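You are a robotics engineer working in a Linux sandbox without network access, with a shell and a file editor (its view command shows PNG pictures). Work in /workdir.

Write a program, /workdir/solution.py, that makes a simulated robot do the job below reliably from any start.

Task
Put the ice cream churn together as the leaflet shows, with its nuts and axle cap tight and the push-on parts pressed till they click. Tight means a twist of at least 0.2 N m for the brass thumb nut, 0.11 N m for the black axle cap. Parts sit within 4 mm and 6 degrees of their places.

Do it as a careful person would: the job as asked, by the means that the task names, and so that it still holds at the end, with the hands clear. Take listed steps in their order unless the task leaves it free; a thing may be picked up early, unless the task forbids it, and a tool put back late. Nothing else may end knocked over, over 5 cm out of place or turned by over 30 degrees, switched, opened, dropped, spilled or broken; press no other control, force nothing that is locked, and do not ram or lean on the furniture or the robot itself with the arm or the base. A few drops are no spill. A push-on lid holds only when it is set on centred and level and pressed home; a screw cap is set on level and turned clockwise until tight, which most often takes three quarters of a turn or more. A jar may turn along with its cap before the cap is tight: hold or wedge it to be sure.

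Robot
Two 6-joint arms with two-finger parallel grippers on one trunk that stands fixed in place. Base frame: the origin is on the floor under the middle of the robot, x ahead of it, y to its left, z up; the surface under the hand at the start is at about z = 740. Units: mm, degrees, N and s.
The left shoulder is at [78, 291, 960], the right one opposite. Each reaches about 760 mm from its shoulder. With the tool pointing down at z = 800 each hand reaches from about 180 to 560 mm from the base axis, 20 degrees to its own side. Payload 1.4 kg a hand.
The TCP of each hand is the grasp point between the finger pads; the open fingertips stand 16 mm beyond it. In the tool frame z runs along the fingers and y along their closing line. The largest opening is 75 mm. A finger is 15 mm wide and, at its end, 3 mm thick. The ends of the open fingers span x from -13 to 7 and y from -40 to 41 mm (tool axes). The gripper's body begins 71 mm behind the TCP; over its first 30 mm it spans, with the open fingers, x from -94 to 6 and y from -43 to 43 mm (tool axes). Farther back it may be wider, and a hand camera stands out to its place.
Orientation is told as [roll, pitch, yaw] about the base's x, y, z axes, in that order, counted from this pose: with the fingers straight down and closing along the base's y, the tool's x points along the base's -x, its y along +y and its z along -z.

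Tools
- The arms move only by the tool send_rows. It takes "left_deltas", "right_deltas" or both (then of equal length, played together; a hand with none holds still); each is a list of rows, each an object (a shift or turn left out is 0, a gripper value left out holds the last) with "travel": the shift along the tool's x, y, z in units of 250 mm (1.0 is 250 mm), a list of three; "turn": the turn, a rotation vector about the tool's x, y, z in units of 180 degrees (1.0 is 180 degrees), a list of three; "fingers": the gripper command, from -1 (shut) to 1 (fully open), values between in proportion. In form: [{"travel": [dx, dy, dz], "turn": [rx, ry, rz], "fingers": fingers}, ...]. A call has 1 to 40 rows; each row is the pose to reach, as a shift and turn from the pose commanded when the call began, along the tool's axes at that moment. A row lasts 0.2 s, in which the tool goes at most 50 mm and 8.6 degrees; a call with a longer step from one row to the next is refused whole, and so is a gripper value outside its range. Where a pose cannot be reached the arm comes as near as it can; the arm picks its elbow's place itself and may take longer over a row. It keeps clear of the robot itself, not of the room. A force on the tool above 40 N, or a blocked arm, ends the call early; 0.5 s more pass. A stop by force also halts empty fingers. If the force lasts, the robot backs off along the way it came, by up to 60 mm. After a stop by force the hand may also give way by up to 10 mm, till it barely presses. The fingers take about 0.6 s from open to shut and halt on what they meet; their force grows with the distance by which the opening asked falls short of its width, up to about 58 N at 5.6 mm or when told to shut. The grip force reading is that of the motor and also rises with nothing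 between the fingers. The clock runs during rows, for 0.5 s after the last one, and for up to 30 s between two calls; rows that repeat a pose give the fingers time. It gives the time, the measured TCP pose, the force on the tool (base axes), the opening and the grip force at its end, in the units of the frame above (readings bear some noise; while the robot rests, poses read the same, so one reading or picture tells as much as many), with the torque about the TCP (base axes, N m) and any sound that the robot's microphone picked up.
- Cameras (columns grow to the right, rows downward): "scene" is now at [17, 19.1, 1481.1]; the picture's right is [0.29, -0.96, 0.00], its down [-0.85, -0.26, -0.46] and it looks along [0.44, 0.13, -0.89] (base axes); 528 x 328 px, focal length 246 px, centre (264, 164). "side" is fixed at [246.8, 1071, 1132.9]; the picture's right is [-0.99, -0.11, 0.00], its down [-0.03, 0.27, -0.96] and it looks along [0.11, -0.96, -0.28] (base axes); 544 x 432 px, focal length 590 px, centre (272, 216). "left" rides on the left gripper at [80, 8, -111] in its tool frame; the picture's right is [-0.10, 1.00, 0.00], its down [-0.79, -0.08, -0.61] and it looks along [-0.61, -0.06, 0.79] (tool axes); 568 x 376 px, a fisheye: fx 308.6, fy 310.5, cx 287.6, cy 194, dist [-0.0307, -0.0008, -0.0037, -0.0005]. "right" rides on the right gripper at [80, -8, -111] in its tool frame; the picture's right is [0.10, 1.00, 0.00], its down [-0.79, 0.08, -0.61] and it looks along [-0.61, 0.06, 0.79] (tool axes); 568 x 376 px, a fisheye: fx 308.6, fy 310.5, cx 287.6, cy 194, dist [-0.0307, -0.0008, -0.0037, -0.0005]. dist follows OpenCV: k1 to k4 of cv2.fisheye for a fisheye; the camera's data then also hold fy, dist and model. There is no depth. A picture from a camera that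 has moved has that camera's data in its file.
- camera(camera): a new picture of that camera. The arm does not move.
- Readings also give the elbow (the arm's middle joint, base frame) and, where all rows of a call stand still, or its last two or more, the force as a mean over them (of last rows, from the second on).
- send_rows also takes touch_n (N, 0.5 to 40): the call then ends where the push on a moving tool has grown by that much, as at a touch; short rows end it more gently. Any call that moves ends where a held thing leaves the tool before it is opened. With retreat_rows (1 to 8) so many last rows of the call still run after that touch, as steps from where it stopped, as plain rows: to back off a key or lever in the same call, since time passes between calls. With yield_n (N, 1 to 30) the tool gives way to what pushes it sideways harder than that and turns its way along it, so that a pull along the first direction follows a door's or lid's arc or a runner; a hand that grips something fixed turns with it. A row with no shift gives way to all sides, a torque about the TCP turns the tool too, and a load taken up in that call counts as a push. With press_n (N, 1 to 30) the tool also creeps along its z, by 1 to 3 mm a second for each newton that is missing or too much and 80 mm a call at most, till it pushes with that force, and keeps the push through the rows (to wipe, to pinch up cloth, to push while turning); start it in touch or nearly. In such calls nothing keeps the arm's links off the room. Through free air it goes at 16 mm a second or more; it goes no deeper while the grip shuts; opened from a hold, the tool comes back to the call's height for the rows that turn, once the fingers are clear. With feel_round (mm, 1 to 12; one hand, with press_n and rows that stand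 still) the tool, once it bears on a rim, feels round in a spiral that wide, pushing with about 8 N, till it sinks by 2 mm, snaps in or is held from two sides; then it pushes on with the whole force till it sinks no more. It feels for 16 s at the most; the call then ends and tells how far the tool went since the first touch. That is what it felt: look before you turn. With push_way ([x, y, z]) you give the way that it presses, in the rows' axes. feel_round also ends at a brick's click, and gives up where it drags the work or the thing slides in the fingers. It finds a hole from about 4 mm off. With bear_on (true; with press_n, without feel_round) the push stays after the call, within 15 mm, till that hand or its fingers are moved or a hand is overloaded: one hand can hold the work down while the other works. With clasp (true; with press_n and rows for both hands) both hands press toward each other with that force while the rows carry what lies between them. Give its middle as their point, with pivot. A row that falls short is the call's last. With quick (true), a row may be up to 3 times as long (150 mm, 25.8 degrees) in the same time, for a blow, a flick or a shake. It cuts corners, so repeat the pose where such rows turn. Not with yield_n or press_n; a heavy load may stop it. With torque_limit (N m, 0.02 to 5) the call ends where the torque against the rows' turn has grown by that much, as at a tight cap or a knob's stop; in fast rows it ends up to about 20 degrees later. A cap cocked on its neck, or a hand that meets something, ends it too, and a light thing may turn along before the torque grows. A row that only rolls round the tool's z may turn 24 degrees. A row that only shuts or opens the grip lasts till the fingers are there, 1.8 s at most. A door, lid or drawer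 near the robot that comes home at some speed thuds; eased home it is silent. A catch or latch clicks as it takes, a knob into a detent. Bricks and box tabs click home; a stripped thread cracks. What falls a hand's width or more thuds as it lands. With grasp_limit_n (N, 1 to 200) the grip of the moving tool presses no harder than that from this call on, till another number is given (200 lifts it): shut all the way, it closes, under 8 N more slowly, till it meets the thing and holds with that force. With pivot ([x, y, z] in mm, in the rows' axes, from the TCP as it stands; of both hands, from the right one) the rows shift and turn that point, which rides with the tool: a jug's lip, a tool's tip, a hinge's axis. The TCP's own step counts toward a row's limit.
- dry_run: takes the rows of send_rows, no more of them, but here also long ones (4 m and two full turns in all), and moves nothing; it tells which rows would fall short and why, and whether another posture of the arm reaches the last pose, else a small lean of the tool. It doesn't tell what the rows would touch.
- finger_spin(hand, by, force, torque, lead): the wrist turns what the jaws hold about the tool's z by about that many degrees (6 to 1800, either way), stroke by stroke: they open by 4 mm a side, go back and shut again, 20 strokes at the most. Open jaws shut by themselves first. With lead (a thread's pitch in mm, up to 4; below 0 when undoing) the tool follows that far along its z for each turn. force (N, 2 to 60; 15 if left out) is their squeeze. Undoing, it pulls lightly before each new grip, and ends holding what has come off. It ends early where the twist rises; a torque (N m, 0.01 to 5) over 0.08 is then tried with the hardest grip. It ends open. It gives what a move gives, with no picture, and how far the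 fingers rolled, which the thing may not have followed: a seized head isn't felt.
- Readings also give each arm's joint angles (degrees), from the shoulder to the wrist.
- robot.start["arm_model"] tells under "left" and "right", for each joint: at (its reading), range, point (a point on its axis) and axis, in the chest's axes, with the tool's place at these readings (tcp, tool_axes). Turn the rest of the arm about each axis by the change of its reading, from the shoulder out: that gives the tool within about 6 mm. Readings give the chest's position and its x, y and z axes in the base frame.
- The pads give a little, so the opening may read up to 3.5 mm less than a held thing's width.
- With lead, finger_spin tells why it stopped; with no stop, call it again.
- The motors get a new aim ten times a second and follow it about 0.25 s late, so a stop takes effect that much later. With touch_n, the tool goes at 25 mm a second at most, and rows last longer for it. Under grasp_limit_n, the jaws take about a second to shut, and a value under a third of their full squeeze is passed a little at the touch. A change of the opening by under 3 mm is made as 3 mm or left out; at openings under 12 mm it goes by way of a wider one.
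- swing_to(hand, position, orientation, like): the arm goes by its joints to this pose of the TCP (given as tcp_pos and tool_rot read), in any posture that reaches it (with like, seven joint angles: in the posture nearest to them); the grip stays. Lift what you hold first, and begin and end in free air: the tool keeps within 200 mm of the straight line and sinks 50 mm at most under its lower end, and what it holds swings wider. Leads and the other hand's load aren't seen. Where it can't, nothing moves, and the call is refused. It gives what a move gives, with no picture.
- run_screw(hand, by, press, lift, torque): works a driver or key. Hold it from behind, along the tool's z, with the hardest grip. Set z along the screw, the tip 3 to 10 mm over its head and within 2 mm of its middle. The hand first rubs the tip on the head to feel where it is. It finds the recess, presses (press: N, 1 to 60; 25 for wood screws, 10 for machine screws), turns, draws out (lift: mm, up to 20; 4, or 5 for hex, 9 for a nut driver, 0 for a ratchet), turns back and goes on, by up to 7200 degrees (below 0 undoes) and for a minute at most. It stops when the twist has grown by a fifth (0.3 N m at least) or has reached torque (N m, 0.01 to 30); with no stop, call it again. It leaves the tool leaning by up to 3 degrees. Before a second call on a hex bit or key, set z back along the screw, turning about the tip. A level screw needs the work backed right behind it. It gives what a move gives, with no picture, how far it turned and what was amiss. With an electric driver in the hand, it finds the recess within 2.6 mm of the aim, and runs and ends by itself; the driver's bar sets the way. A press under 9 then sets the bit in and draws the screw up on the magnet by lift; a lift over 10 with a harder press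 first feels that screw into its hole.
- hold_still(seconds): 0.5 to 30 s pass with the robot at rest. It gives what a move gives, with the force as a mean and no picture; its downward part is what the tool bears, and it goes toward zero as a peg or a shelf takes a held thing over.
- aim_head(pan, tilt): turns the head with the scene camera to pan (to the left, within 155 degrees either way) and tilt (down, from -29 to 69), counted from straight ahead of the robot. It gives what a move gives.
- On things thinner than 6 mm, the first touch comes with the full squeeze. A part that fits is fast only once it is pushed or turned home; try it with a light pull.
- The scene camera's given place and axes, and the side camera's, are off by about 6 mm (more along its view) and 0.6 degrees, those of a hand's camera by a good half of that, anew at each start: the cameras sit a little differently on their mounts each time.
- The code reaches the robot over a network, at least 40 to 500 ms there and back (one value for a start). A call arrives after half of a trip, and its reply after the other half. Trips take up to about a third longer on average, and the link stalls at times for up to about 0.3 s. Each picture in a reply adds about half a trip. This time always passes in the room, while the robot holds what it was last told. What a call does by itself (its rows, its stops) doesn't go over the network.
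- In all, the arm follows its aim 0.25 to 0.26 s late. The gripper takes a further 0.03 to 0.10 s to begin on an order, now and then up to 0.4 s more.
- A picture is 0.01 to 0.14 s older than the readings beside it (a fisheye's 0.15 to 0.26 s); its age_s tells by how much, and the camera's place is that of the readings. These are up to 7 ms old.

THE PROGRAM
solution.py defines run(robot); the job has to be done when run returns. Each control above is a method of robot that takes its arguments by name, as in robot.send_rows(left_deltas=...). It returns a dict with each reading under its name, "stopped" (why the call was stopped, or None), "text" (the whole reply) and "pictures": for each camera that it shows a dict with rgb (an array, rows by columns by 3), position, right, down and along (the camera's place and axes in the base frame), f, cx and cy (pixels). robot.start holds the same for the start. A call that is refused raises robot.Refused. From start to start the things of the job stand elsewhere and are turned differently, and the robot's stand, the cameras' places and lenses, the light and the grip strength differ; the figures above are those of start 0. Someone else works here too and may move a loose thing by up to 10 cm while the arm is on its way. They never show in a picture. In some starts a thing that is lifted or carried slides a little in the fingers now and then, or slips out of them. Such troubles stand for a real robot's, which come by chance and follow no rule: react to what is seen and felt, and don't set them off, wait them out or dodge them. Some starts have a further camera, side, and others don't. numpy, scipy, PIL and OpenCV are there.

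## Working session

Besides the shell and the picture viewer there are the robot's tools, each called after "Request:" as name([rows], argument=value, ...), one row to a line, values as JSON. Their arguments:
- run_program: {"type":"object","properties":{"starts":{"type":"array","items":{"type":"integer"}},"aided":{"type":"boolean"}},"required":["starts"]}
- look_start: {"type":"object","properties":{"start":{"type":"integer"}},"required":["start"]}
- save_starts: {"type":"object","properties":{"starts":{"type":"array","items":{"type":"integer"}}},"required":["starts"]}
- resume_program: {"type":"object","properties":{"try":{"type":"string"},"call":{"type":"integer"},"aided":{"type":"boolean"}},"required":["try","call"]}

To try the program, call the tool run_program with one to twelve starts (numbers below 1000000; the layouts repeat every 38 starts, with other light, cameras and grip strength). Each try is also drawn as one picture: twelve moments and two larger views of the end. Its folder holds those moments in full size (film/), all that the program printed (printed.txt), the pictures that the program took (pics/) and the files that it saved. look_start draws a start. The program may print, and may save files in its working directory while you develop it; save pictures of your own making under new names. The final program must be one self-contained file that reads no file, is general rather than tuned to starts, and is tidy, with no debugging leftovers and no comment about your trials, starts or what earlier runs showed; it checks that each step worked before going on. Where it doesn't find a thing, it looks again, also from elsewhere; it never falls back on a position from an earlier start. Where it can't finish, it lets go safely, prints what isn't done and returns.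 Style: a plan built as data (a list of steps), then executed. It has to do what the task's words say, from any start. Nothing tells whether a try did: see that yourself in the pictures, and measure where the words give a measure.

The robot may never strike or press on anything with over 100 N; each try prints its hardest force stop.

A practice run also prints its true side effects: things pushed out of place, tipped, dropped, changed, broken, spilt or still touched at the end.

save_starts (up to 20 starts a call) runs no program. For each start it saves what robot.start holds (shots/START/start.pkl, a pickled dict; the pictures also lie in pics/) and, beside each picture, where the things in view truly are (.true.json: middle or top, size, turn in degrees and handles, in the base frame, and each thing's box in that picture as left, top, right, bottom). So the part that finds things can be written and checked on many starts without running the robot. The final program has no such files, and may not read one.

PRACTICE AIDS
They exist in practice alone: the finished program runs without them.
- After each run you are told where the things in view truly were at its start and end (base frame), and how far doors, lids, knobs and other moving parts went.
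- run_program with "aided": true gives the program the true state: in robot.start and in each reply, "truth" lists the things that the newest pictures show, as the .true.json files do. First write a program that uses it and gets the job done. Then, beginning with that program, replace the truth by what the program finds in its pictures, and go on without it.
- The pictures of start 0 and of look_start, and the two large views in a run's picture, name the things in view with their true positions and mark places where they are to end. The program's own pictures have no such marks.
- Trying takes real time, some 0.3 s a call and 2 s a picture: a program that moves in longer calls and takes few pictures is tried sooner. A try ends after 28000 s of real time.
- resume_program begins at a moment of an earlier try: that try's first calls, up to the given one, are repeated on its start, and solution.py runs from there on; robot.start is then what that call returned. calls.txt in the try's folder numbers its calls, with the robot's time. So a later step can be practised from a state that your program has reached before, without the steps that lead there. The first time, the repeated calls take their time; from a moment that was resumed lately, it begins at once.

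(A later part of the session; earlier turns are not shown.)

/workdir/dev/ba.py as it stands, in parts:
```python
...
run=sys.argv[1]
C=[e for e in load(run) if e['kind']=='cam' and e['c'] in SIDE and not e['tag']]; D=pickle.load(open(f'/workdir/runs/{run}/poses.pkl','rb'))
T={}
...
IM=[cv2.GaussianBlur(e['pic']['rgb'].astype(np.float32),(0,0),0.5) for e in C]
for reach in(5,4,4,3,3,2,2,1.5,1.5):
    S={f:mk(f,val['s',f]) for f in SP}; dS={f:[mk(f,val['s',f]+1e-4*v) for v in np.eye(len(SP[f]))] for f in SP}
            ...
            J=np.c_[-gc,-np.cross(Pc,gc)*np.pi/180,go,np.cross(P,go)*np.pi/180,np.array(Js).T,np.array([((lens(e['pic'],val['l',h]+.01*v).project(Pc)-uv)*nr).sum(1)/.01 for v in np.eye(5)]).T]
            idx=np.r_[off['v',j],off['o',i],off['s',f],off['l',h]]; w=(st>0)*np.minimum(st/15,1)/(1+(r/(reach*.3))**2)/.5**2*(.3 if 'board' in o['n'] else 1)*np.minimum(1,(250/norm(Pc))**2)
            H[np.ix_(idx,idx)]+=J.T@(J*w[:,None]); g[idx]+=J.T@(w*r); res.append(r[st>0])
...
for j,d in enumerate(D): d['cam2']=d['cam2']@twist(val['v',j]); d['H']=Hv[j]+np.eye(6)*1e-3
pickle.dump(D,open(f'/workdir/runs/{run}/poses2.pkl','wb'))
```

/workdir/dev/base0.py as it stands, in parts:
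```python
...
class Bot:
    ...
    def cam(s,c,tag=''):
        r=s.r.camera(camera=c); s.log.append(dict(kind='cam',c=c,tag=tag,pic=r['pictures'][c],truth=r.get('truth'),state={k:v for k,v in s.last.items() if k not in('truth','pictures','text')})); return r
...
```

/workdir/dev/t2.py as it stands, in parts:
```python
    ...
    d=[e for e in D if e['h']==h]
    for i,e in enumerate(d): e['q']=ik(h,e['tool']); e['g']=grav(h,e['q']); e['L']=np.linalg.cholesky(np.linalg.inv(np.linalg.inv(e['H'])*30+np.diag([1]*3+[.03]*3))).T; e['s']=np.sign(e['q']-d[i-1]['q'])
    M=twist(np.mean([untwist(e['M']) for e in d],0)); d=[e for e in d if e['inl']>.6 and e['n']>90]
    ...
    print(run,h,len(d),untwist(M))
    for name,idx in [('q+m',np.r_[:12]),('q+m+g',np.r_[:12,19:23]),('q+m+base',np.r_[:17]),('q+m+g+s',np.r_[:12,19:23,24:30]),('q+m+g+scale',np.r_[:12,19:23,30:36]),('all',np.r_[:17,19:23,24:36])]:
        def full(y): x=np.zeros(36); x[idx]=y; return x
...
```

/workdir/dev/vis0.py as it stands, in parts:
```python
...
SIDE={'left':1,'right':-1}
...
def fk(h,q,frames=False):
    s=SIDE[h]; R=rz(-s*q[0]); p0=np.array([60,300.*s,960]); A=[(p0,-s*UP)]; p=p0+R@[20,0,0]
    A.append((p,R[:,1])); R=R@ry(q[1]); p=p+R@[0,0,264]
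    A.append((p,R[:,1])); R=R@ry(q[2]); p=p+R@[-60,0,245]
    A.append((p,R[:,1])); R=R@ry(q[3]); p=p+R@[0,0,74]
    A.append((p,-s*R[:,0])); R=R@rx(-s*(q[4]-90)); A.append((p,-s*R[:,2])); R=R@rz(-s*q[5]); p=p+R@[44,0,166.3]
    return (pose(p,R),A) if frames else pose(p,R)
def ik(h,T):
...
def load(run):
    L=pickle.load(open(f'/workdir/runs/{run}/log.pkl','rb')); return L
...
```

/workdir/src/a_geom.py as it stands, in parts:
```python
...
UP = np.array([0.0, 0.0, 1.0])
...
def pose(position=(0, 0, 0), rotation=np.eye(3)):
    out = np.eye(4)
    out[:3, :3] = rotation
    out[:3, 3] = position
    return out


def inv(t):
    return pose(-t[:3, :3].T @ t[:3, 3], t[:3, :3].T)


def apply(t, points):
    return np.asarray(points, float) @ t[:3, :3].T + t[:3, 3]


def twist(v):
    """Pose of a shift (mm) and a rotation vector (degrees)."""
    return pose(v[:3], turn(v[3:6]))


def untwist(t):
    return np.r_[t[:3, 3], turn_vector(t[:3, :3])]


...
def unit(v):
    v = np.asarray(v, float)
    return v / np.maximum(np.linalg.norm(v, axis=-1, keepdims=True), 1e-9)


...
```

```bash
cd /workdir/dev && python3 - <<'E'
import re
s=open('shapes0.py').read()
new={'pail':'r0=70.3,r1=78,h=111.5,ri=69.8,a0=18.7,a1=28.6,b0=85.2,b1=95.2,hp=1.1,ringo=50.3,ringi=44.5,ringz=13,bw=14,bx0=76.8,bx1=102,bx2=81.8,bz1=129,bz0=124,bzl=84,sx=90,sr=3.9,sz=147',
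'bridge':'L=103,w=16,h=8,x0=-20,x1=64,pw=27,ph=12,pz=8,hx=90,hr=4.7,cr=6,cx=0,ax=36,ar=4,az=46',
'dasher':'R=37,ri=27,t=2,h=71,hi=62,lo=8,cr=7,cz=88,sr=4,top=136','can':'r=42,ri=39,h=100','lid':'r=45,z=8,k=13,zk=21,b=4.9','cap':'r=11.7,h=12',
'big':'r=22,h=8,r2=10,h2=14,r3=7.8,h3=26,r4=7,h4=28,b=4.3','nut':'r=13.3,h=14.5,b=4.2,z0=2.5','board':'a=120,b=150,h=10'}
for k,v in new.items(): s=re.sub(r'def %s\(.*?\):'%k,'def %s(%s):'%(k,v),s,count=1)
open('shapes0.py','w').write(s)
s=open('ba.py').read()
s=s.replace("poses.pkl","poses2.pkl").replace("(.3 if 'board'","(.02 if 'board'").replace("(5,4,4,3,3,2,2,1.5,1.5)","(3,3,2,2,1.5,1.5,1.5)")
open('ba.py','w').write(s)
s=open('t2.py').read()
s=s.replace("poses.pkl","poses2.pkl").replace("*30+np.diag([1]*3+[.03]*3)","*4+np.diag([.04]*3+[.003]*3)")
s=s.replace("[('q+m',np.r_[:12]),('q+m+g',np.r_[:12,19:23]),('q+m+base',np.r_[:17]),('q+m+g+s',np.r_[:12,19:23,24:30]),('q+m+g+scale',np.r_[:12,19:23,30:36]),('all',np.r_[:17,19:23,24:36])]",
"[('shift',np.r_[:15]),('shift+g',np.r_[:15,19:23]),('base+g',np.r_[:17,19:23]),('base+g+s',np.r_[:17,19:23,24:30]),('all',np.r_[:17,19:23,24:36])]")
open('t2.py','w').write(s)
E
cp ../runs/008_start2/poses.pkl ../runs/008_start2/poses2.pkl
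export OMP_NUM_THREADS=1 LS=0.01; (python3 ba.py 008_start5 >/tmp/o5; python3 ba.py 008_start24 > /tmp/o24 ) & (python3 ba.py 008_start2 >/tmp/o2; python3 ba.py 008_start2 >/tmp/o2); wait; tail -15 /tmp/o5;  tail -15 /tmp/o2; python3 t2.py
```

```text
1.5 0.25246821343898773
big r=22.0,h=9.4,r2=10.3,h2=14.8,r3=7.0,h3=26.0,r4=6.9,h4=27.4,b=4.2
board a=119.2,b=149.9,h=8.7
bridge L=103.2,w=16.0,h=8.0,x0=-19.8,x1=63.9,pw=26.9,ph=11.9,pz=11.9,hx=90.1,hr=4.7,cr=5.7,cx=-0.0,ax=36.1,ar=3.7,az=46.0
can r=42.0,ri=39.0,h=99.1
cap r=11.6,h=11.5
cover a=45.0,b=29.9,h=17.7,x=14.2,r=11.8
crank y0=28.1,r0=13.9,b=8.3,h0=10.2,y1=-31.9,r1=11.0,h1=9.4,w=6.6,ha=9.5,pr=3.4,pz=23.0
dasher R=37.0,ri=27.3,t=1.9,h=70.7,hi=61.6,lo=8.2,cr=7.0,cz=88.0,sr=4.1,top=136.0
lid r=44.8,z=7.9,k=12.8,zk=20.8,b=5.0
nut r=13.3,h=14.3,b=4.1,z0=3.4
pail r0=70.5,r1=77.9,h=111.3,ri=69.8,a0=18.7,a1=28.6,b0=85.2,b1=95.2,hp=1.1,ringo=50.0,ringi=44.1,ringz=13.3,bw=13.8,bx0=76.8,bx1=101.8,bx2=81.9,bz1=129.0,bz0=123.8,bzl=83.8,sx=90.1,sr=3.8,sz=147.0
small b=4.0,h=9.6
left [ 0.02 -0.02  0.    0.01 -0.01]
right [ 0.01 -0.01  0.01  0.   -0.01]
1.5 0.27163954079151154
big r=22.0,h=9.9,r2=10.4,h2=15.1,r3=7.8,h3=26.0,r4=6.9,h4=27.5,b=4.3
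board a=119.6,b=149.0,h=9.7
bridge L=103.2,w=16.0,h=7.4,x0=-19.5,x1=64.0,pw=26.7,ph=11.7,pz=11.7,hx=90.2,hr=4.7,cr=5.8,cx=0.1,ax=36.1,ar=3.9,az=46.0
can r=42.0,ri=39.1,h=99.2
cap r=11.8,h=10.9
cover a=44.7,b=29.7,h=18.7,x=13.9,r=11.6
crank y0=28.0,r0=13.9,b=8.4,h0=10.3,y1=-32.0,r1=11.0,h1=9.5,w=6.6,ha=9.8,pr=3.4,pz=23.0
dasher R=37.0,ri=27.3,t=1.9,h=70.8,hi=61.5,lo=8.2,cr=7.0,cz=88.0,sr=3.9,top=136.0
lid r=44.8,z=7.8,k=12.8,zk=20.7,b=5.0
nut r=13.3,h=14.6,b=4.2,z0=3.7
pail r0=70.4,r1=77.9,h=111.2,ri=69.8,a0=18.4,a1=28.1,b0=85.0,b1=94.8,hp=0.9,ringo=49.6,ringi=43.5,ringz=14.0,bw=13.7,bx0=76.7,bx1=101.9,bx2=81.8,bz1=128.8,bz0=123.9,bzl=83.7,sx=90.0,sr=3.7,sz=147.0
small b=4.1,h=10.2
left [ 0.01 -0.01  0.    0.   -0.01]
right [ 0.01 -0.01  0.01  0.   -0.  ]
008_start5 left 47 [  79.85    7.39 -111.23  -28.41  -31.4    91.77]
   shift 401 [  0.38  -0.09   0.09  -3.94   1.26  -2.3    1.83   1.84  -1.51  -0.1   -0.34   0.78 -15.25  -2.55  -2.14]
   shift+g 370 [  0.35  -1.21   1.16  -3.85   1.25  -2.34   1.45   1.9    1.55  -0.08  -0.27   0.75 -14.02  -2.32  -0.77   0.08  -0.15   0.54   1.11]
   base+g 279 [  0.57  -0.12   0.2   -4.07   1.48  -2.21   1.38   1.89   1.73  -0.07  -0.17   0.73 -16.13  -1.88  -0.24  -0.14  -0.72   0.06   0.01   0.37   1.02]
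   base+g+s 1104 [ 0.43 -2.24  2.35 -4.06  1.56 -2.35  1.24  2.05  0.27 -0.21 -0.27  0.75 -7.99 -0.68 -1.1  -0.36 -0.33  0.08 -0.15  0.96  0.92  0.02  0.26 -0.16  0.16  0.12  0.  ]
   all 574 [ 0.58 -1.11  1.86 -4.22  1.49 -2.26  2.08  1.7   0.34 -0.08 -0.24  0.93 -8.88 -1.62 -0.71 -0.26 -0.04 -0.04 -0.07  0.67  0.25 -0.13  0.05  0.07 -0.04  0.04 -0.07  0.76  1.5   0.17  0.3  -0.47 -0.03]
008_start5 right 47 [  79.49   -7.21 -111.45  -30.54  -27.74   81.11]
   shift 594 [ 0.01  0.05  0.46  1.47 -0.76 -0.71 -1.1   0.89  3.04 -0.13 -0.15 -1.43  9.82 -0.02 -5.58]
   shift+g 532 [-0.03 -1.55  1.26  1.45 -0.76 -0.76 -1.43  0.81  6.76 -0.23 -0.01 -1.41 10.83  0.73 -4.1   0.11 -0.07  0.45  1.63]
   base+g 457 [-0.1  -0.52  1.12  1.44 -0.94 -0.78 -1.6   0.77  7.22 -0.2  -0.04 -1.41 10.04  0.37 -4.42  0.06 -0.76  0.07 -0.05  0.46  1.68]
   base+g+s 401 [-0.1  -0.44  1.1   1.75 -1.1  -0.77 -1.71  0.81  8.98 -0.14 -0.03 -1.39  9.75 -0.6  -4.17  0.03 -0.86  0.08 -0.14  0.63  1.63 -0.12 -0.09  0.   -0.   -0.01 -0.06]
   all 388 [-0.14  0.06  0.21  1.58 -1.09 -0.78 -1.88  0.76  9.01 -0.12 -0.06 -1.37  9.69 -0.54 -3.52 -0.04 -0.68 -0.02  0.1   0.27  0.67 -0.14 -0.04 -0.01 -0.01  0.   -0.06  0.08  0.71  0.01 -0.31 -0.65  0.04]
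008_start2 left 45 [  79.81    7.38 -111.2   -28.45  -31.37   91.73]
   shift 901 [-0.03  0.3  -0.69  5.78 -0.42 -0.53  3.34  0.5  -5.61 -0.04 -0.17  0.14 19.6  -0.08 -7.57]
   shift+g 1159 [ 0.15  2.88 -2.81  5.62 -0.54 -0.49  3.41  0.54 -0.33 -0.09 -0.01  0.03 12.1   0.21  1.18 -0.1   0.03  0.57 -1.07]
   base+g 1098 [ 0.27  5.66 -3.35  5.66 -0.21 -0.24  2.16  0.04 -0.09 -0.44  0.11  0.21 11.35  1.06  0.89 -0.37 -1.88 -0.24  0.19 -0.07 -0.02]
   base+g+s 931 [ 0.37  4.86 -3.13  5.32  0.2  -0.12  3.04 -0.02 -0.21 -0.14  0.1   0.14 10.6   0.64  1.08 -0.48 -2.22 -0.1   0.15  0.4   0.07 -0.11 -0.07 -0.02  0.   -0.11 -0.18]
   all 1144 [ 0.09  2.8  -0.92  5.52 -0.15 -0.18  0.92  0.17 -0.63 -0.12  0.19  0.05  2.85  0.52  1.06 -0.34 -1.56  0.25 -0.61  1.09 -0.03 -0.13  0.1   0.05  0.01 -0.16  0.15 -1.39 -3.45 -0.04 -0.09  0.06 -0.14]
008_start2 right 47 [  79.43   -7.17 -111.46  -30.57  -27.73   81.05]
   shift 469 [-0.39 -0.06  0.4  -0.62 -1.26 -2.69 -2.38 -3.84 -2.59  0.1  -0.05 -0.01  0.56  1.23 -4.15]
   shift+g 390 [-0.49 -1.46  0.91 -0.87 -1.4  -2.75 -2.57 -3.88  2.21  0.18  0.1  -0.04  0.68  1.43 -1.62  0.08  0.    0.6   1.31]
   base+g 377 [-0.45 -0.65  1.46 -1.14 -1.58 -2.94 -2.97 -4.11  1.6   0.15  0.11  0.27  0.26  0.18 -1.45 -0.05 -0.56  0.06 -0.09  0.52  1.11]
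   base+g+s 256 [-0.4  -0.33  1.13 -1.11 -1.54 -2.82 -2.92 -3.85  1.38  0.14  0.01  0.2  -0.55  0.12 -0.63 -0.11 -0.5   0.04 -0.06  0.54  0.8  -0.13 -0.03 -0.02  0.01 -0.05 -0.04]
   all 243 [-0.55 -0.92  1.63 -1.19 -1.51 -2.87 -2.94 -3.82  1.53  0.14  0.02  0.15 -0.28  0.83 -0.59 -0.08 -0.43  0.09 -0.12  0.81  0.48 -0.14 -0.03 -0.02 -0.01 -0.05 -0.03  0.14 -0.18  0.08  0.44 -0.2  -0.  ]
008_start24 left 48 [  79.87    7.38 -111.16  -28.47  -31.36   91.8 ]
   shift 552 [-0.08 -0.03  0.06  0.61  0.7  -1.42 -1.53  0.88 -3.14 -0.43 -0.13  0.71  3.77 -3.47 -4.69]
   shift+g 481 [-0.1  -0.93  1.44  0.45  0.71 -1.46 -1.43  0.97 -1.01 -0.42 -0.12  0.68  4.51 -3.55 -3.59  0.07 -0.22  0.59 -0.28]
   base+g 258 [ 0.04  0.49  1.02  0.4   1.02 -1.41 -1.63  1.   -0.07 -0.42 -0.09  0.61  3.2  -3.32 -3.9  -0.11 -1.43  0.05 -0.15  0.56  1.19]
   base+g+s 130 [ 0.05  0.86  0.23  0.52  1.02 -1.39 -1.66  0.98  0.51 -0.39 -0.1   0.6   1.78 -3.31 -3.35 -0.1  -1.45  0.04 -0.07  0.52  1.14 -0.15 -0.02  0.   -0.02 -0.03 -0.03]
   all 127 [ 0.05  0.58  0.64  0.17  1.03 -1.35 -1.53  0.88  0.63 -0.41 -0.11  0.68  2.21 -3.27 -1.6  -0.1  -1.49  0.08 -0.07  0.74  1.77 -0.16 -0.03 -0.02 -0.02 -0.04 -0.02  0.12 -0.03  0.23  0.45  0.38 -0.04]
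008_start24 right 47 [  79.42   -7.17 -111.49  -30.6   -27.74   81.13]
   shift 728 [-0.13  0.2   0.18  0.53 -0.38  0.27  1.58 -1.7  -7.54  0.1   0.14  1.57  3.35 -1.66 -3.88]
   shift+g 666 [-0.19 -1.14  0.85  0.35 -0.5   0.28  1.65 -1.6  -2.16  0.16  0.19  1.52  4.89 -1.23 -0.16  0.08 -0.01  0.68  1.59]
   base+g 547 [-0.23 -0.11  1.48  0.43 -0.74  0.25  1.54 -1.77 -2.57  0.13  0.22  1.6   4.59 -1.39 -2.14  0.05 -1.11  0.06 -0.15  0.78  1.61]
   base+g+s 472 [-0.25  0.3   0.79  0.43 -0.75  0.24  1.46 -1.79 -1.9   0.12  0.22  1.61  3.29 -2.16 -0.8   0.01 -1.05  0.04 -0.08  0.73  1.43 -0.13 -0.04 -0.01  0.01 -0.03 -0.03]
   all 466 [-0.29  0.44  0.99  0.16 -0.73  0.24  1.5  -1.8  -2.32  0.12  0.21  1.61  3.58 -1.89  0.13  0.01 -1.01  0.02 -0.05  0.88  1.57 -0.13 -0.04 -0.01 -0.   -0.02 -0.03  0.06  0.24  0.08  0.37  0.14 -0.  ]
```

```bash
cd /workdir/dev && cat > t4.py <<'E'
from vis0 import *
def grav(h,q):
    T,A=fk(h,q,True); P=[a[0] for a in A]
    m=[(1.2,(P[1]+P[2])/2,1),(1.0,(P[2]+P[3])/2,2),(.45,P[3]*.3+P[4]*.7,3),(.4,apply(T,[-44,0,-140]),4),(.6,apply(T,[-40,0,-80]),5)]
    return np.array([sum(np.cross(c-A[j][0],[0,0,-9.81*k])@A[j][1] for k,c,l in m if l>=j) for j in range(6)])/1000
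def tw(cam,p,a): R=cam[:3,:3]; return np.r_[R.T@np.cross(a,cam[:3,3]-p)*np.pi/180,R.T@a]
def tr(cam,a): return np.r_[cam[:3,:3].T@a,0,0,0]
sets=[]
for run in ('008_start5','008_start2','008_start24'):
  D=pickle.load(open(f'/workdir/runs/{run}/poses2.pkl','rb')); L=load(run)
  cmds=[pose(L[i-1]['p'],L[i-1]['R']) for i,e in enumerate(L) if e['kind']=='cam' and e['c'] in SIDE and not e['tag']]
  for e,c in zip(D,cmds): e['cmd']=c
  for h in SIDE:
    d=[e for e in D if e['h']==h]
    for i,e in enumerate(d):
        e['q']=ik(h,e['tool']); e['L']=np.linalg.cholesky(np.linalg.inv(np.linalg.inv(e['H'])*4+np.diag([.04]*3+[.003]*3))).T; e['s']=np.sign(e['q']-d[i-1]['q']); e['lag']=ik(h,e['cmd'])-e['q']
    M=twist(np.mean([untwist(e['M']) for e in d],0)); x=np.zeros(15)
    def model(x,e): return pose(x[12:15])@fk(h,e['q']+x[:6])@twist(x[6:12])@M
    f=lambda x: np.concatenate([e['L']@untwist(inv(model(x,e))@e['cam2']) for e in d])
    for it in range(6):
        r=f(x); J=np.array([(r-f(x+.01*v))/.01 for v in np.eye(15)]).T; w=np.repeat(1/(1+(r.reshape(-1,6)**2).sum(1)/(20 if it>2 else 1e4)),6); x+=np.linalg.solve(J.T@(J*w[:,None]),J.T@(w*r))
    Fe={}
    for e in d:
        q=e['q']+x[:6]; T,A=fk(h,q,True); cam=T@M; g=grav(h,q); c={}
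        for j in range(6):
            t=tw(cam,*A[j]); c[f'q{j+1}']=t; c[f'g{j+1}']=t*g[j]; c[f'sg{j+1}']=t*np.tanh(g[j]/.03); c[f's{j+1}']=t*e['s'][j]; c[f'lag{j+1}']=t*e['lag'][j]; c[f'slag{j+1}']=t*np.sign(e['lag'][j]); c[f'sin{j+1}']=t*np.sin(np.radians(q[j])); c[f'cos{j+1}']=t*np.cos(np.radians(q[j]))
        for k,v in zip('xyz',np.eye(3)):
            c['bt'+k]=tr(cam,v); c['br'+k]=tw(cam,A[0][0],v); c['mt'+k]=tr(cam,T[:3,:3]@v); c['mr'+k]=tw(cam,T[:3,3],T[:3,:3]@v)
        t=A[1][1]; c['lat']=tr(cam,t); c['twist1']=tw(cam,A[1][0],np.cross(t,UP)); c['rad']=tr(cam,np.cross(t,UP))
        for j in(1,2,3): u=unit(A[j+1][0]-A[j][0]); c[f'len{j+1}']=tr(cam,u); c[f'twist{j+1}']=tw(cam,A[j+1][0],u); c[f'bend{j+1}']=tw(cam,A[j+1][0],np.cross(u,t))
        c['twist5']=tw(cam,A[4][0],np.cross(A[4][1],A[5][1]))
        for k in c: Fe.setdefault(k,[]).append(e['L']@c[k])
    sets.append((run,h,x,f(x),{k:np.concatenate(v) for k,v in Fe.items()},d))
use=[f'q{j}' for j in range(1,7)]+[a+k for a in('mt','mr','bt') for k in 'xyz']
def fit(s,use):
    J=np.array([s[4][k] for k in use]).T; r=s[3]; y=np.zeros(len(use))
    for it in range(12):
        c=((r-J@y).reshape(-1,6)**2).sum(1); w=np.repeat(1/(1+c/8),6); y=np.linalg.solve(J.T@(J*w[:,None])+np.eye(len(y))*.02,J.T@(w*r))
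    return 8*np.log1p(c/8).sum(),y,r-J@y
print([round(fit(s,use)[0]) for s in sets])
for it in range(9):
    sc=sorted((sum(fit(s,use+[k])[0] for s in sets),k) for k in sets[0][4] if k not in use); use.append(sc[0][1])
    print([(k,round(c)) for c,k in sc[:5]],np.array([fit(s,use)[1][-1] for s in sets]))
    if it==4:
      for s in sets:
        c,y,r=fit(s,use); y[:15]+=s[2]; print(s[0],s[1],y)
        R=np.array([np.linalg.solve(e['L'],a) for e,a in zip(s[5],r.reshape(-1,6))]); print('     med res',np.median(abs(R),0))
for s in sets:
    lag=np.array([e['lag'] for e in s[5]]); sg=np.array([e['s'] for e in s[5]]); g=np.array([grav(s[1],e['q']) for e in s[5]])
    o=[np.linalg.lstsq(np.c_[sg[:,j],g[:,j]*(j in(1,2,3)),np.ones(len(g))],lag[:,j],rcond=1e-5)[0] for j in range(6)]
    print(s[0],s[1],*o,lag.std(0))
E
time python3 t4.py
```

```text
[12117, 9296, 12865, 10727, 11533, 14757]
[('g3', 71295), ('g2', 71295), ('brz', 71295), ('twist3', 71295), ('twist2', 71295)] [-0.1   2.79 -0.03 -0.13 -0.08 -0.  ]
[('g2', 71294), ('brz', 71295), ('twist3', 71295), ('twist2', 71295), ('sg3', 71295)] [-0.09  2.6  -0.02 -0.84 -0.06 -0.01]
[('brz', 71294), ('twist3', 71294), ('twist2', 71294), ('sg3', 71294), ('cos1', 71294)] [-0.01  0.62 -0.01 -0.17  0.06 -0.  ]
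[('twist3', 71294), ('twist2', 71294), ('sg3', 71294), ('cos1', 71294), ('sin3', 71294)] [-0.01  0.6  -0.01 -0.11  0.04  0.  ]
[('twist2', 71294), ('sg3', 71294), ('cos1', 71294), ('sin3', 71294), ('bend2', 71294)] [-0.01  0.56 -0.01 -0.16  0.06 -0.  ]
008_start5 left [       2.78      -33.99       39.1       -38.3        -6.78  -271725.68 -3516942.17   995675.91   -38349.01   291163.19  -196335.44  -262829.46      -26.67       14.58      -36.89       -0.1
       -0.09       -0.01       -0.01       -0.01]
     med res [ 690075.48 1833145.59 3086063.71      97.76      12.24      92.01]
008_start5 right [     -0.37      -0.02       0.31       2.97      -1.19  618796.59  100217.17  -32076.62  -22297.67   39028.61   -4814.2  -619701.73      11.41       9.91      -7.63       2.79       2.6        0.62
       0.6        0.56]
     med res [93240.29 21607.14 49008.8     22.33    15.31    25.45]
008_start2 left [      -0.08        0.85       -1.99        6.74       -0.17   159184.51 -9358484.34     4308.85       61.04    -1415.79     -252.29   159185.93       18.09       -1.78       -8.04       -0.03
       -0.02       -0.01       -0.01       -0.01]
     med res [9154120.97 1493554.75 1245912.63       0.64       4.09       5.98]
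008_start2 right [     -0.17       0.13       0.04      -0.54      -0.99   -3352.39  498927.15 -148383.68  430888.62     -59.74     -15.36    4081.29       0.74      -2.04      -3.29      -0.13      -0.84      -0.17
      -0.11      -0.16]
     med res [390960.3   29478.45 550353.89      5.34     11.04      6.71]
008_start24 left [     -0.17      -0.04       0.23       0.44       0.86  186156.58 1697909.79   -1135.2    -1151.33    -626.3    -1136.47  186155.87       4.27      -4.21      -4.03      -0.08      -0.06       0.06
       0.04       0.06]
     med res [1222505.07  925521.35  729260.76       0.64       1.19       0.99]
008_start24 right [       -6.34         3.24        -6.81         8.28       -58.63  -1204568.74  64438958.   -37002942.95  73895231.64  -1480263.11   -184157.39   1196584.77       134.4        138.88        94.55
        -0.          -0.01        -0.           0.          -0.  ]
     med res [2.87e+06 1.02e+08 2.27e+07 3.03e+01 3.83e+01 1.44e+01]
[('sg3', 71294), ('cos1', 71294), ('sin3', 71294), ('bend2', 71294), ('bend4', 71294)] [-0.02  0.58 -0.01 -0.02 -0.02 -0.  ]
[('cos1', 71294), ('sin3', 71294), ('bend2', 71294), ('bend4', 71294), ('sin5', 71294)] [ 0.01  0.54  0.01 -0.15 -0.05 -0.  ]
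[('sin3', 71294), ('bend2', 71294), ('bend4', 71294), ('sin5', 71294), ('sin4', 71294)] [-0.01  0.54 -0.01 -0.02 -0.01 -0.  ]
[('bend2', 71294), ('bend4', 71294), ('sin5', 71294), ('sin4', 71294), ('sg2', 71294)] [ 0.01 -0.48  0.    0.03 -0.03 -0.  ]
008_start5 left [ 0.22  0.   -0.  ] [ 0.44  0.04 -0.11] [ 0.47 -0.13  0.46] [ 0.29 -0.01  0.09] [ 0.32  0.   -0.01] [ 0.35  0.   -0.1 ] [0.25 0.62 0.68 0.49 0.41 0.46]
008_start5 right [0.19 0.   0.02] [ 0.56  0.03 -0.16] [ 0.44  0.04 -0.38] [ 0.36 -0.07  0.16] [0.24 0.   0.11] [ 0.41  0.   -0.09] [0.22 0.65 0.61 0.5  0.39 0.47]
008_start2 left [0.16 0.   0.05] [ 0.5   0.07 -0.54] [ 0.53  0.07 -0.49] [ 0.41 -0.33  0.25] [0.28 0.   0.01] [0.42 0.   0.06] [0.2  0.75 0.63 0.83 0.4  0.45]
008_start2 right [0.16 0.   0.01] [ 0.56 -0.    0.04] [ 0.41 -0.3   1.38] [0.31 0.06 0.05] [ 0.35  0.   -0.13] [0.44 0.   0.  ] [0.19 0.81 0.72 0.51 0.45 0.47]
008_start24 left [ 0.29  0.   -0.02] [ 0.53 -0.06  0.58] [ 0.52 -0.1   0.32] [ 0.34 -0.09  0.02] [ 0.3   0.   -0.04] [0.36 0.   0.05] [0.37 0.76 0.86 0.59 0.45 0.46]
008_start24 right [ 0.15  0.   -0.  ] [ 0.67 -0.02  0.3 ] [ 0.57  0.13 -0.94] [ 0.29 -0.21  0.19] [0.32 0.   0.03] [0.3  0.   0.03] [0.27 0.84 0.97 0.64 0.39 0.38]
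real	0m8.933s
user	0m8.922s
sys	0m0.200s
```

```bash
cd /workdir/dev && sed -i 's/x+=np.linalg.solve(J.T@(J\*w\[:,None\]),J.T@(w\*r))/x+=np.linalg.solve(J.T@(J*w[:,None])+np.eye(15)*.05,J.T@(w*r)-.05*x)/' t4.py && python3 t4.py | head -22
```

```text
[701, 759, 1060, 676, 782, 837]
[('bry', 4124), ('s1', 4246), ('slag1', 4388), ('lag1', 4413), ('brx', 4613)] [-0.65 -0.77 -1.22 -0.57 -1.28 -1.1 ]
[('s1', 3357), ('slag1', 3554), ('lag1', 3597), ('sin1', 3881), ('rad', 3972)] [-0.15 -0.15 -0.12 -0.14 -0.16 -0.15]
[('sg4', 3141), ('brx', 3246), ('g4', 3252), ('lag5', 3266), ('slag5', 3271)] [0.14 0.13 0.11 0.14 0.16 0.14]
[('g5', 3006), ('cos5', 3008), ('lag5', 3014), ('brx', 3018), ('sg5', 3018)] [0.88 1.   1.3  0.89 0.8  0.71]
[('brx', 2891), ('g2', 2898), ('g4', 2902), ('sin2', 2903), ('cos2', 2924)] [-0.19 -0.   -0.35 -0.04 -0.12 -0.  ]
008_start5 left [  0.52   0.63   0.12  -4.29   1.48  -2.17   1.41   1.71   0.64  -0.14  -0.16   0.86 -16.99  -2.12   0.03  -0.77  -0.15   0.17   0.87  -0.19]
     med res [0.22 0.3  0.26 0.08 0.07 0.06]
008_start5 right [-0.13  0.68  0.25  1.45 -1.04 -0.77 -1.59  0.82  6.38 -0.14 -0.06 -1.4   7.99 -0.83 -4.08 -0.81 -0.15  0.17  1.   -0.  ]
     med res [0.42 0.45 0.37 0.13 0.08 0.08]
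008_start2 left [ 0.1   1.02  0.09  5.07 -0.06 -0.43  3.37  0.46 -4.82 -0.12 -0.08  0.09 20.2   0.96 -4.9  -1.04 -0.11  0.15  1.   -0.35]
     med res [0.75 0.7  0.4  0.13 0.1  0.12]
008_start2 right [-0.34  0.48  0.59 -1.15 -1.44 -2.77 -2.85 -3.86 -0.05  0.07  0.01  0.2  -1.12 -0.45 -0.81 -0.57 -0.15  0.17  0.86 -0.04]
     med res [0.7  0.64 0.33 0.11 0.09 0.08]
008_start24 left [ 0.08  1.39  0.13  0.15  1.04 -1.35 -1.64  0.96 -0.94 -0.41 -0.12  0.63  1.5  -3.14 -2.35 -1.43 -0.16  0.18  0.78 -0.12]
     med res [0.35 0.38 0.34 0.09 0.09 0.07]
008_start24 right [-0.3   1.01  0.34  0.28 -0.79  0.25  1.71 -1.73 -5.19  0.14  0.15  1.58  2.89 -2.16 -2.09 -1.06 -0.15  0.16  0.71 -0.  ]
     med res [0.54 0.49 0.4  0.1  0.07 0.08]
[('g2', 2771), ('sin2', 2788), ('g4', 2789), ('cos2', 2810), ('rad', 2819)] [0.03 0.04 0.01 0.05 0.03 0.04]
[('g4', 2630), ('cos4', 2668), ('sin4', 2692), ('lag2', 2697), ('slag2', 2699)] [0.22 0.27 0.47 0.34 0.25 0.37]
[('lag2', 2554), ('slag2', 2556), ('slag5', 2578), ('lag5', 2578), ('slag6', 2581)] [ 0.01 -0.06 -0.1  -0.04 -0.05 -0.04]
[('slag5', 2497), ('lag5', 2499), ('slag6', 2505), ('s6', 2505), ('lag6', 2511)] [-0.04 -0.05 -0.03 -0.05 -0.05 -0.05]
```

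```bash
cd /workdir && ls -la . src dev runs && cat src/a_geom.py dev/base0.py dev/kin0.py
```

```text
.:
total 52
drwxr-xr-x  9 agent agent 4096 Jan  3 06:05 .
drwxr-xr-x 22 root  root  4096 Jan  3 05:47 ..
drwxr-xr-x  2 agent agent 4096 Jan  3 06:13 dev
-rw-r--r--  1 agent agent 1141 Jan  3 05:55 mont.py
drwxr-xr-x  2 agent agent 4096 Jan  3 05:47 pics
drwxr-xr-x 10 agent agent 4096 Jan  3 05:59 runs
drwxr-xr-x 40 agent agent 4096 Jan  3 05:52 shots
-rw-r--r--  1 agent agent 5078 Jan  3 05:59 solution.py
drwxr-xr-x  2 agent agent 4096 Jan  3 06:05 src
drwxr-xr-x  3 agent agent 4096 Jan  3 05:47 start0
-rw-r--r--  1 agent agent  688 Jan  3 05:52 tools_truth.py
drwxr-xr-x  2 agent agent 4096 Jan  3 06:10 v

dev:
total 60
drwxr-xr-x 2 agent agent 4096 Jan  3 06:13 .
drwxr-xr-x 9 agent agent 4096 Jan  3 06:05 ..
-rw-r--r-- 1 agent agent 4581 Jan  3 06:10 ba.py
-rw-r--r-- 1 agent agent 1865 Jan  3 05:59 base0.py
-rw-r--r-- 1 agent agent 5078 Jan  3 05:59 collect1.py
-rw-r--r-- 1 agent agent 1338 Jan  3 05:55 kin0.py
-rw-r--r-- 1 agent agent 3201 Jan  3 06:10 shapes0.py
-rw-r--r-- 1 agent agent 3461 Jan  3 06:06 t1.py
-rw-r--r-- 1 agent agent 1530 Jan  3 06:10 t2.py
-rw-r--r-- 1 agent agent 1301 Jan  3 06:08 t3.py
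-rw-r--r-- 1 agent agent 3708 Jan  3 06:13 t4.py
-rw-r--r-- 1 agent agent 5945 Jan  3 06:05 vis0.py

runs:
total 40
drwxr-xr-x 10 agent agent 4096 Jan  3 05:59 .
drwxr-xr-x  9 agent agent 4096 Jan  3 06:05 ..
drwxr-xr-x  3 agent agent 4096 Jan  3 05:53 003_start1
drwxr-xr-x  4 agent agent 4096 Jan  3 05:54 004_start0
drwxr-xr-x  4 agent agent 4096 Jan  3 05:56 005_start6
drwxr-xr-x  4 agent agent 4096 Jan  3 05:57 006_start6
drwxr-xr-x  4 agent agent 4096 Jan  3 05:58 007_start0
drwxr-xr-x  4 agent agent 4096 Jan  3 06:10 008_start2
drwxr-xr-x  4 agent agent 4096 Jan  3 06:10 008_start24
drwxr-xr-x  4 agent agent 4096 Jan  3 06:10 008_start5

src:
total 12
drwxr-xr-x 2 agent agent 4096 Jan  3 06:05 .
drwxr-xr-x 9 agent agent 4096 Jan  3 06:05 ..
-rw-r--r-- 1 agent agent 1807 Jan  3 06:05 a_geom.py
import numpy as np
import cv2
from scipy.spatial.transform import Rotation


# ---------------------------------------------------------------- poses

UP = np.array([0.0, 0.0, 1.0])
DOWN_TOOL = np.diag([-1.0, 1.0, -1.0])


def rx(deg):
    c, s = np.cos(np.radians(deg)), np.sin(np.radians(deg))
    return np.array([[1, 0, 0], [0, c, -s], [0, s, c]])


def ry(deg):
    c, s = np.cos(np.radians(deg)), np.sin(np.radians(deg))
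    return np.array([[c, 0, s], [0, 1, 0], [-s, 0, c]])


def rz(deg):
    c, s = np.cos(np.radians(deg)), np.sin(np.radians(deg))
    return np.array([[c, -s, 0], [s, c, 0], [0, 0, 1]])


def turn(vector):
    """Rotation matrix of a rotation vector given in degrees."""
    return cv2.Rodrigues(np.radians(np.asarray(vector, float)))[0]


def turn_vector(matrix):
    return Rotation.from_matrix(matrix).as_rotvec(degrees=True)


def pose(position=(0, 0, 0), rotation=np.eye(3)):
    out = np.eye(4)
    out[:3, :3] = rotation
    out[:3, 3] = position
    return out


def inv(t):
    return pose(-t[:3, :3].T @ t[:3, 3], t[:3, :3].T)


def apply(t, points):
    return np.asarray(points, float) @ t[:3, :3].T + t[:3, 3]


def twist(v):
    """Pose of a shift (mm) and a rotation vector (degrees)."""
    return pose(v[:3], turn(v[3:6]))


def untwist(t):
    return np.r_[t[:3, 3], turn_vector(t[:3, :3])]


def shifted(t, by):
    return pose(t[:3, 3] + by, t[:3, :3])


def norm(v):
    return np.linalg.norm(v, axis=-1)


def unit(v):
    v = np.asarray(v, float)
    return v / np.maximum(np.linalg.norm(v, axis=-1, keepdims=True), 1e-9)


def wrap(deg, period=360.0):
    return (deg + period / 2) % period - period / 2


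def heading(v):
    return np.degrees(np.arctan2(v[1], v[0]))


def angle(a, b):
    return np.degrees(np.arccos(np.clip(unit(a) @ unit(b), -1, 1)))
import numpy as np, time, pickle, json
from scipy.spatial.transform import Rotation as Rot
R0=np.diag([-1.,1.,-1.])
def rpy2R(r): return Rot.from_euler('xyz',r,degrees=True).as_matrix()@R0
def R2rpy(R): return Rot.from_matrix(R@R0).as_euler('xyz',degrees=True)
np.set_printoptions(precision=2,suppress=True,linewidth=200)
class Bot:
    def __init__(s,robot):
        s.r=robot; s.last=robot.start; s.log=[]; s.v=False
        s.cmd={h:(np.array(s.last[h+'_tcp_pos']),rpy2R(s.last[h+'_tool_rot'])) for h in('left','right')}
    def pose(s,h): return np.array(s.last[h+'_tcp_pos']),rpy2R(s.last[h+'_tool_rot'])
    def move(s,h,p,rpy=None,f=None,step=40,hold=0,**kw):
        p0,Ra=s.cmd[h]; p=np.array(p,float); Rb=Ra if rpy is None else (rpy2R(rpy) if np.ndim(rpy)==1 else rpy)
        d=Ra.T@(p-p0); w=Rot.from_matrix(Ra.T@Rb).as_rotvec(degrees=True)
        n=int(max(1,np.ceil(np.linalg.norm(d)/step),np.ceil(np.linalg.norm(w)/8)))
        rows=[dict(travel=list(d*k/n/250),turn=list(w*k/n/180)) for k in list(range(1,n+1))+[n]*hold]
        if f is not None:
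            for r in rows: r['fingers']=f
        t=time.time()
        s.last=s.r.send_rows(**{h+'_deltas':rows},**kw); s.cmd[h]=(p,Rb)
        s.log.append(dict(kind='move',h=h,p=p,R=Rb,kw=kw,**{k:v for k,v in s.last.items() if k not in('truth',)}))
        if s.v: print(h,'cmd',p,R2rpy(Rb),'got',s.last[h+'_tcp_pos'],s.last[h+'_tool_rot'],'q',s.last[h+'_joint angles'],'F',s.last[h+'_contact_force'],s.last['stopped'],list(s.last.get('pictures',{})),round(time.time()-t,2),s.last['time'])
        return s.last
    def cam(s,c,tag=''):
        r=s.r.camera(camera=c); s.log.append(dict(kind='cam',c=c,tag=tag,pic=r['pictures'][c],truth=r.get('truth'),state={k:v for k,v in s.last.items() if k not in('truth','pictures','text')})); return r
    def save(s): pickle.dump(s.log,open('log.pkl','wb'))
def rot(ax,deg):
    c,s=np.cos(np.radians(deg)),np.sin(np.radians(deg))
    return np.array({'x':[[1,0,0],[0,c,-s],[0,s,c]],'y':[[c,0,s],[0,1,0],[-s,0,c]],'z':[[c,-s,0],[s,c,0],[0,0,1]]}[ax],float)
SIDE={'left':1,'right':-1}
LIM=np.array([[-148,173],[-88,118],[2,175],[-88,88],[2,178],[-118,118.]])
def q6of(q): return np.delete(np.array(q,float),2)
def fk(h,q):
    s=SIDE[h]; R=rot('z',-s*q[0]); p=np.array([60,300.*s,960])+R@[20,0,0]
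    R=R@rot('y',q[1]); p=p+R@[0,0,264]
    R=R@rot('y',q[2]); p=p+R@[-60,0,245]
    R=R@rot('y',q[3]); p=p+R@[0,0,74]
    R=R@rot('x',-s*(q[4]-90))@rot('z',-s*q[5]); p=p+R@[44.1,0,166.4]
    return p,R
def ik(h,p,R):
    s=SIDE[h]; w=p-R@[44.1,0,166.4]-[60,300*s,960]
    az=np.degrees(np.arctan2(w[1],w[0])); M=rot('z',-az)@R
    phi,b,c=Rot.from_matrix(M).as_euler('YXZ',degrees=True); phi=phi%360
    r=np.hypot(w[0],w[1])-20-74*np.sin(np.radians(phi)); z=w[2]-74*np.cos(np.radians(phi))
    L=np.hypot(60,245); k=(r*r+z*z-264**2-L*L)/(2*264*L)
    if abs(k)>1: return None
    e=np.arccos(k); q2=np.degrees(np.arctan2(r,z)-np.arctan2(L*np.sin(e),264+L*np.cos(e))); q3=np.degrees(e+np.arctan2(60,245))
    return np.array([-s*az,q2,q3,phi-q2-q3,90-s*b,-s*c])
def ok(h,p,R,m=2):
    q=ik(h,np.array(p,float),R)
    return q is not None and np.all(q>LIM[:,0]+m) and np.all(q<LIM[:,1]-m) and q[2]>25
```

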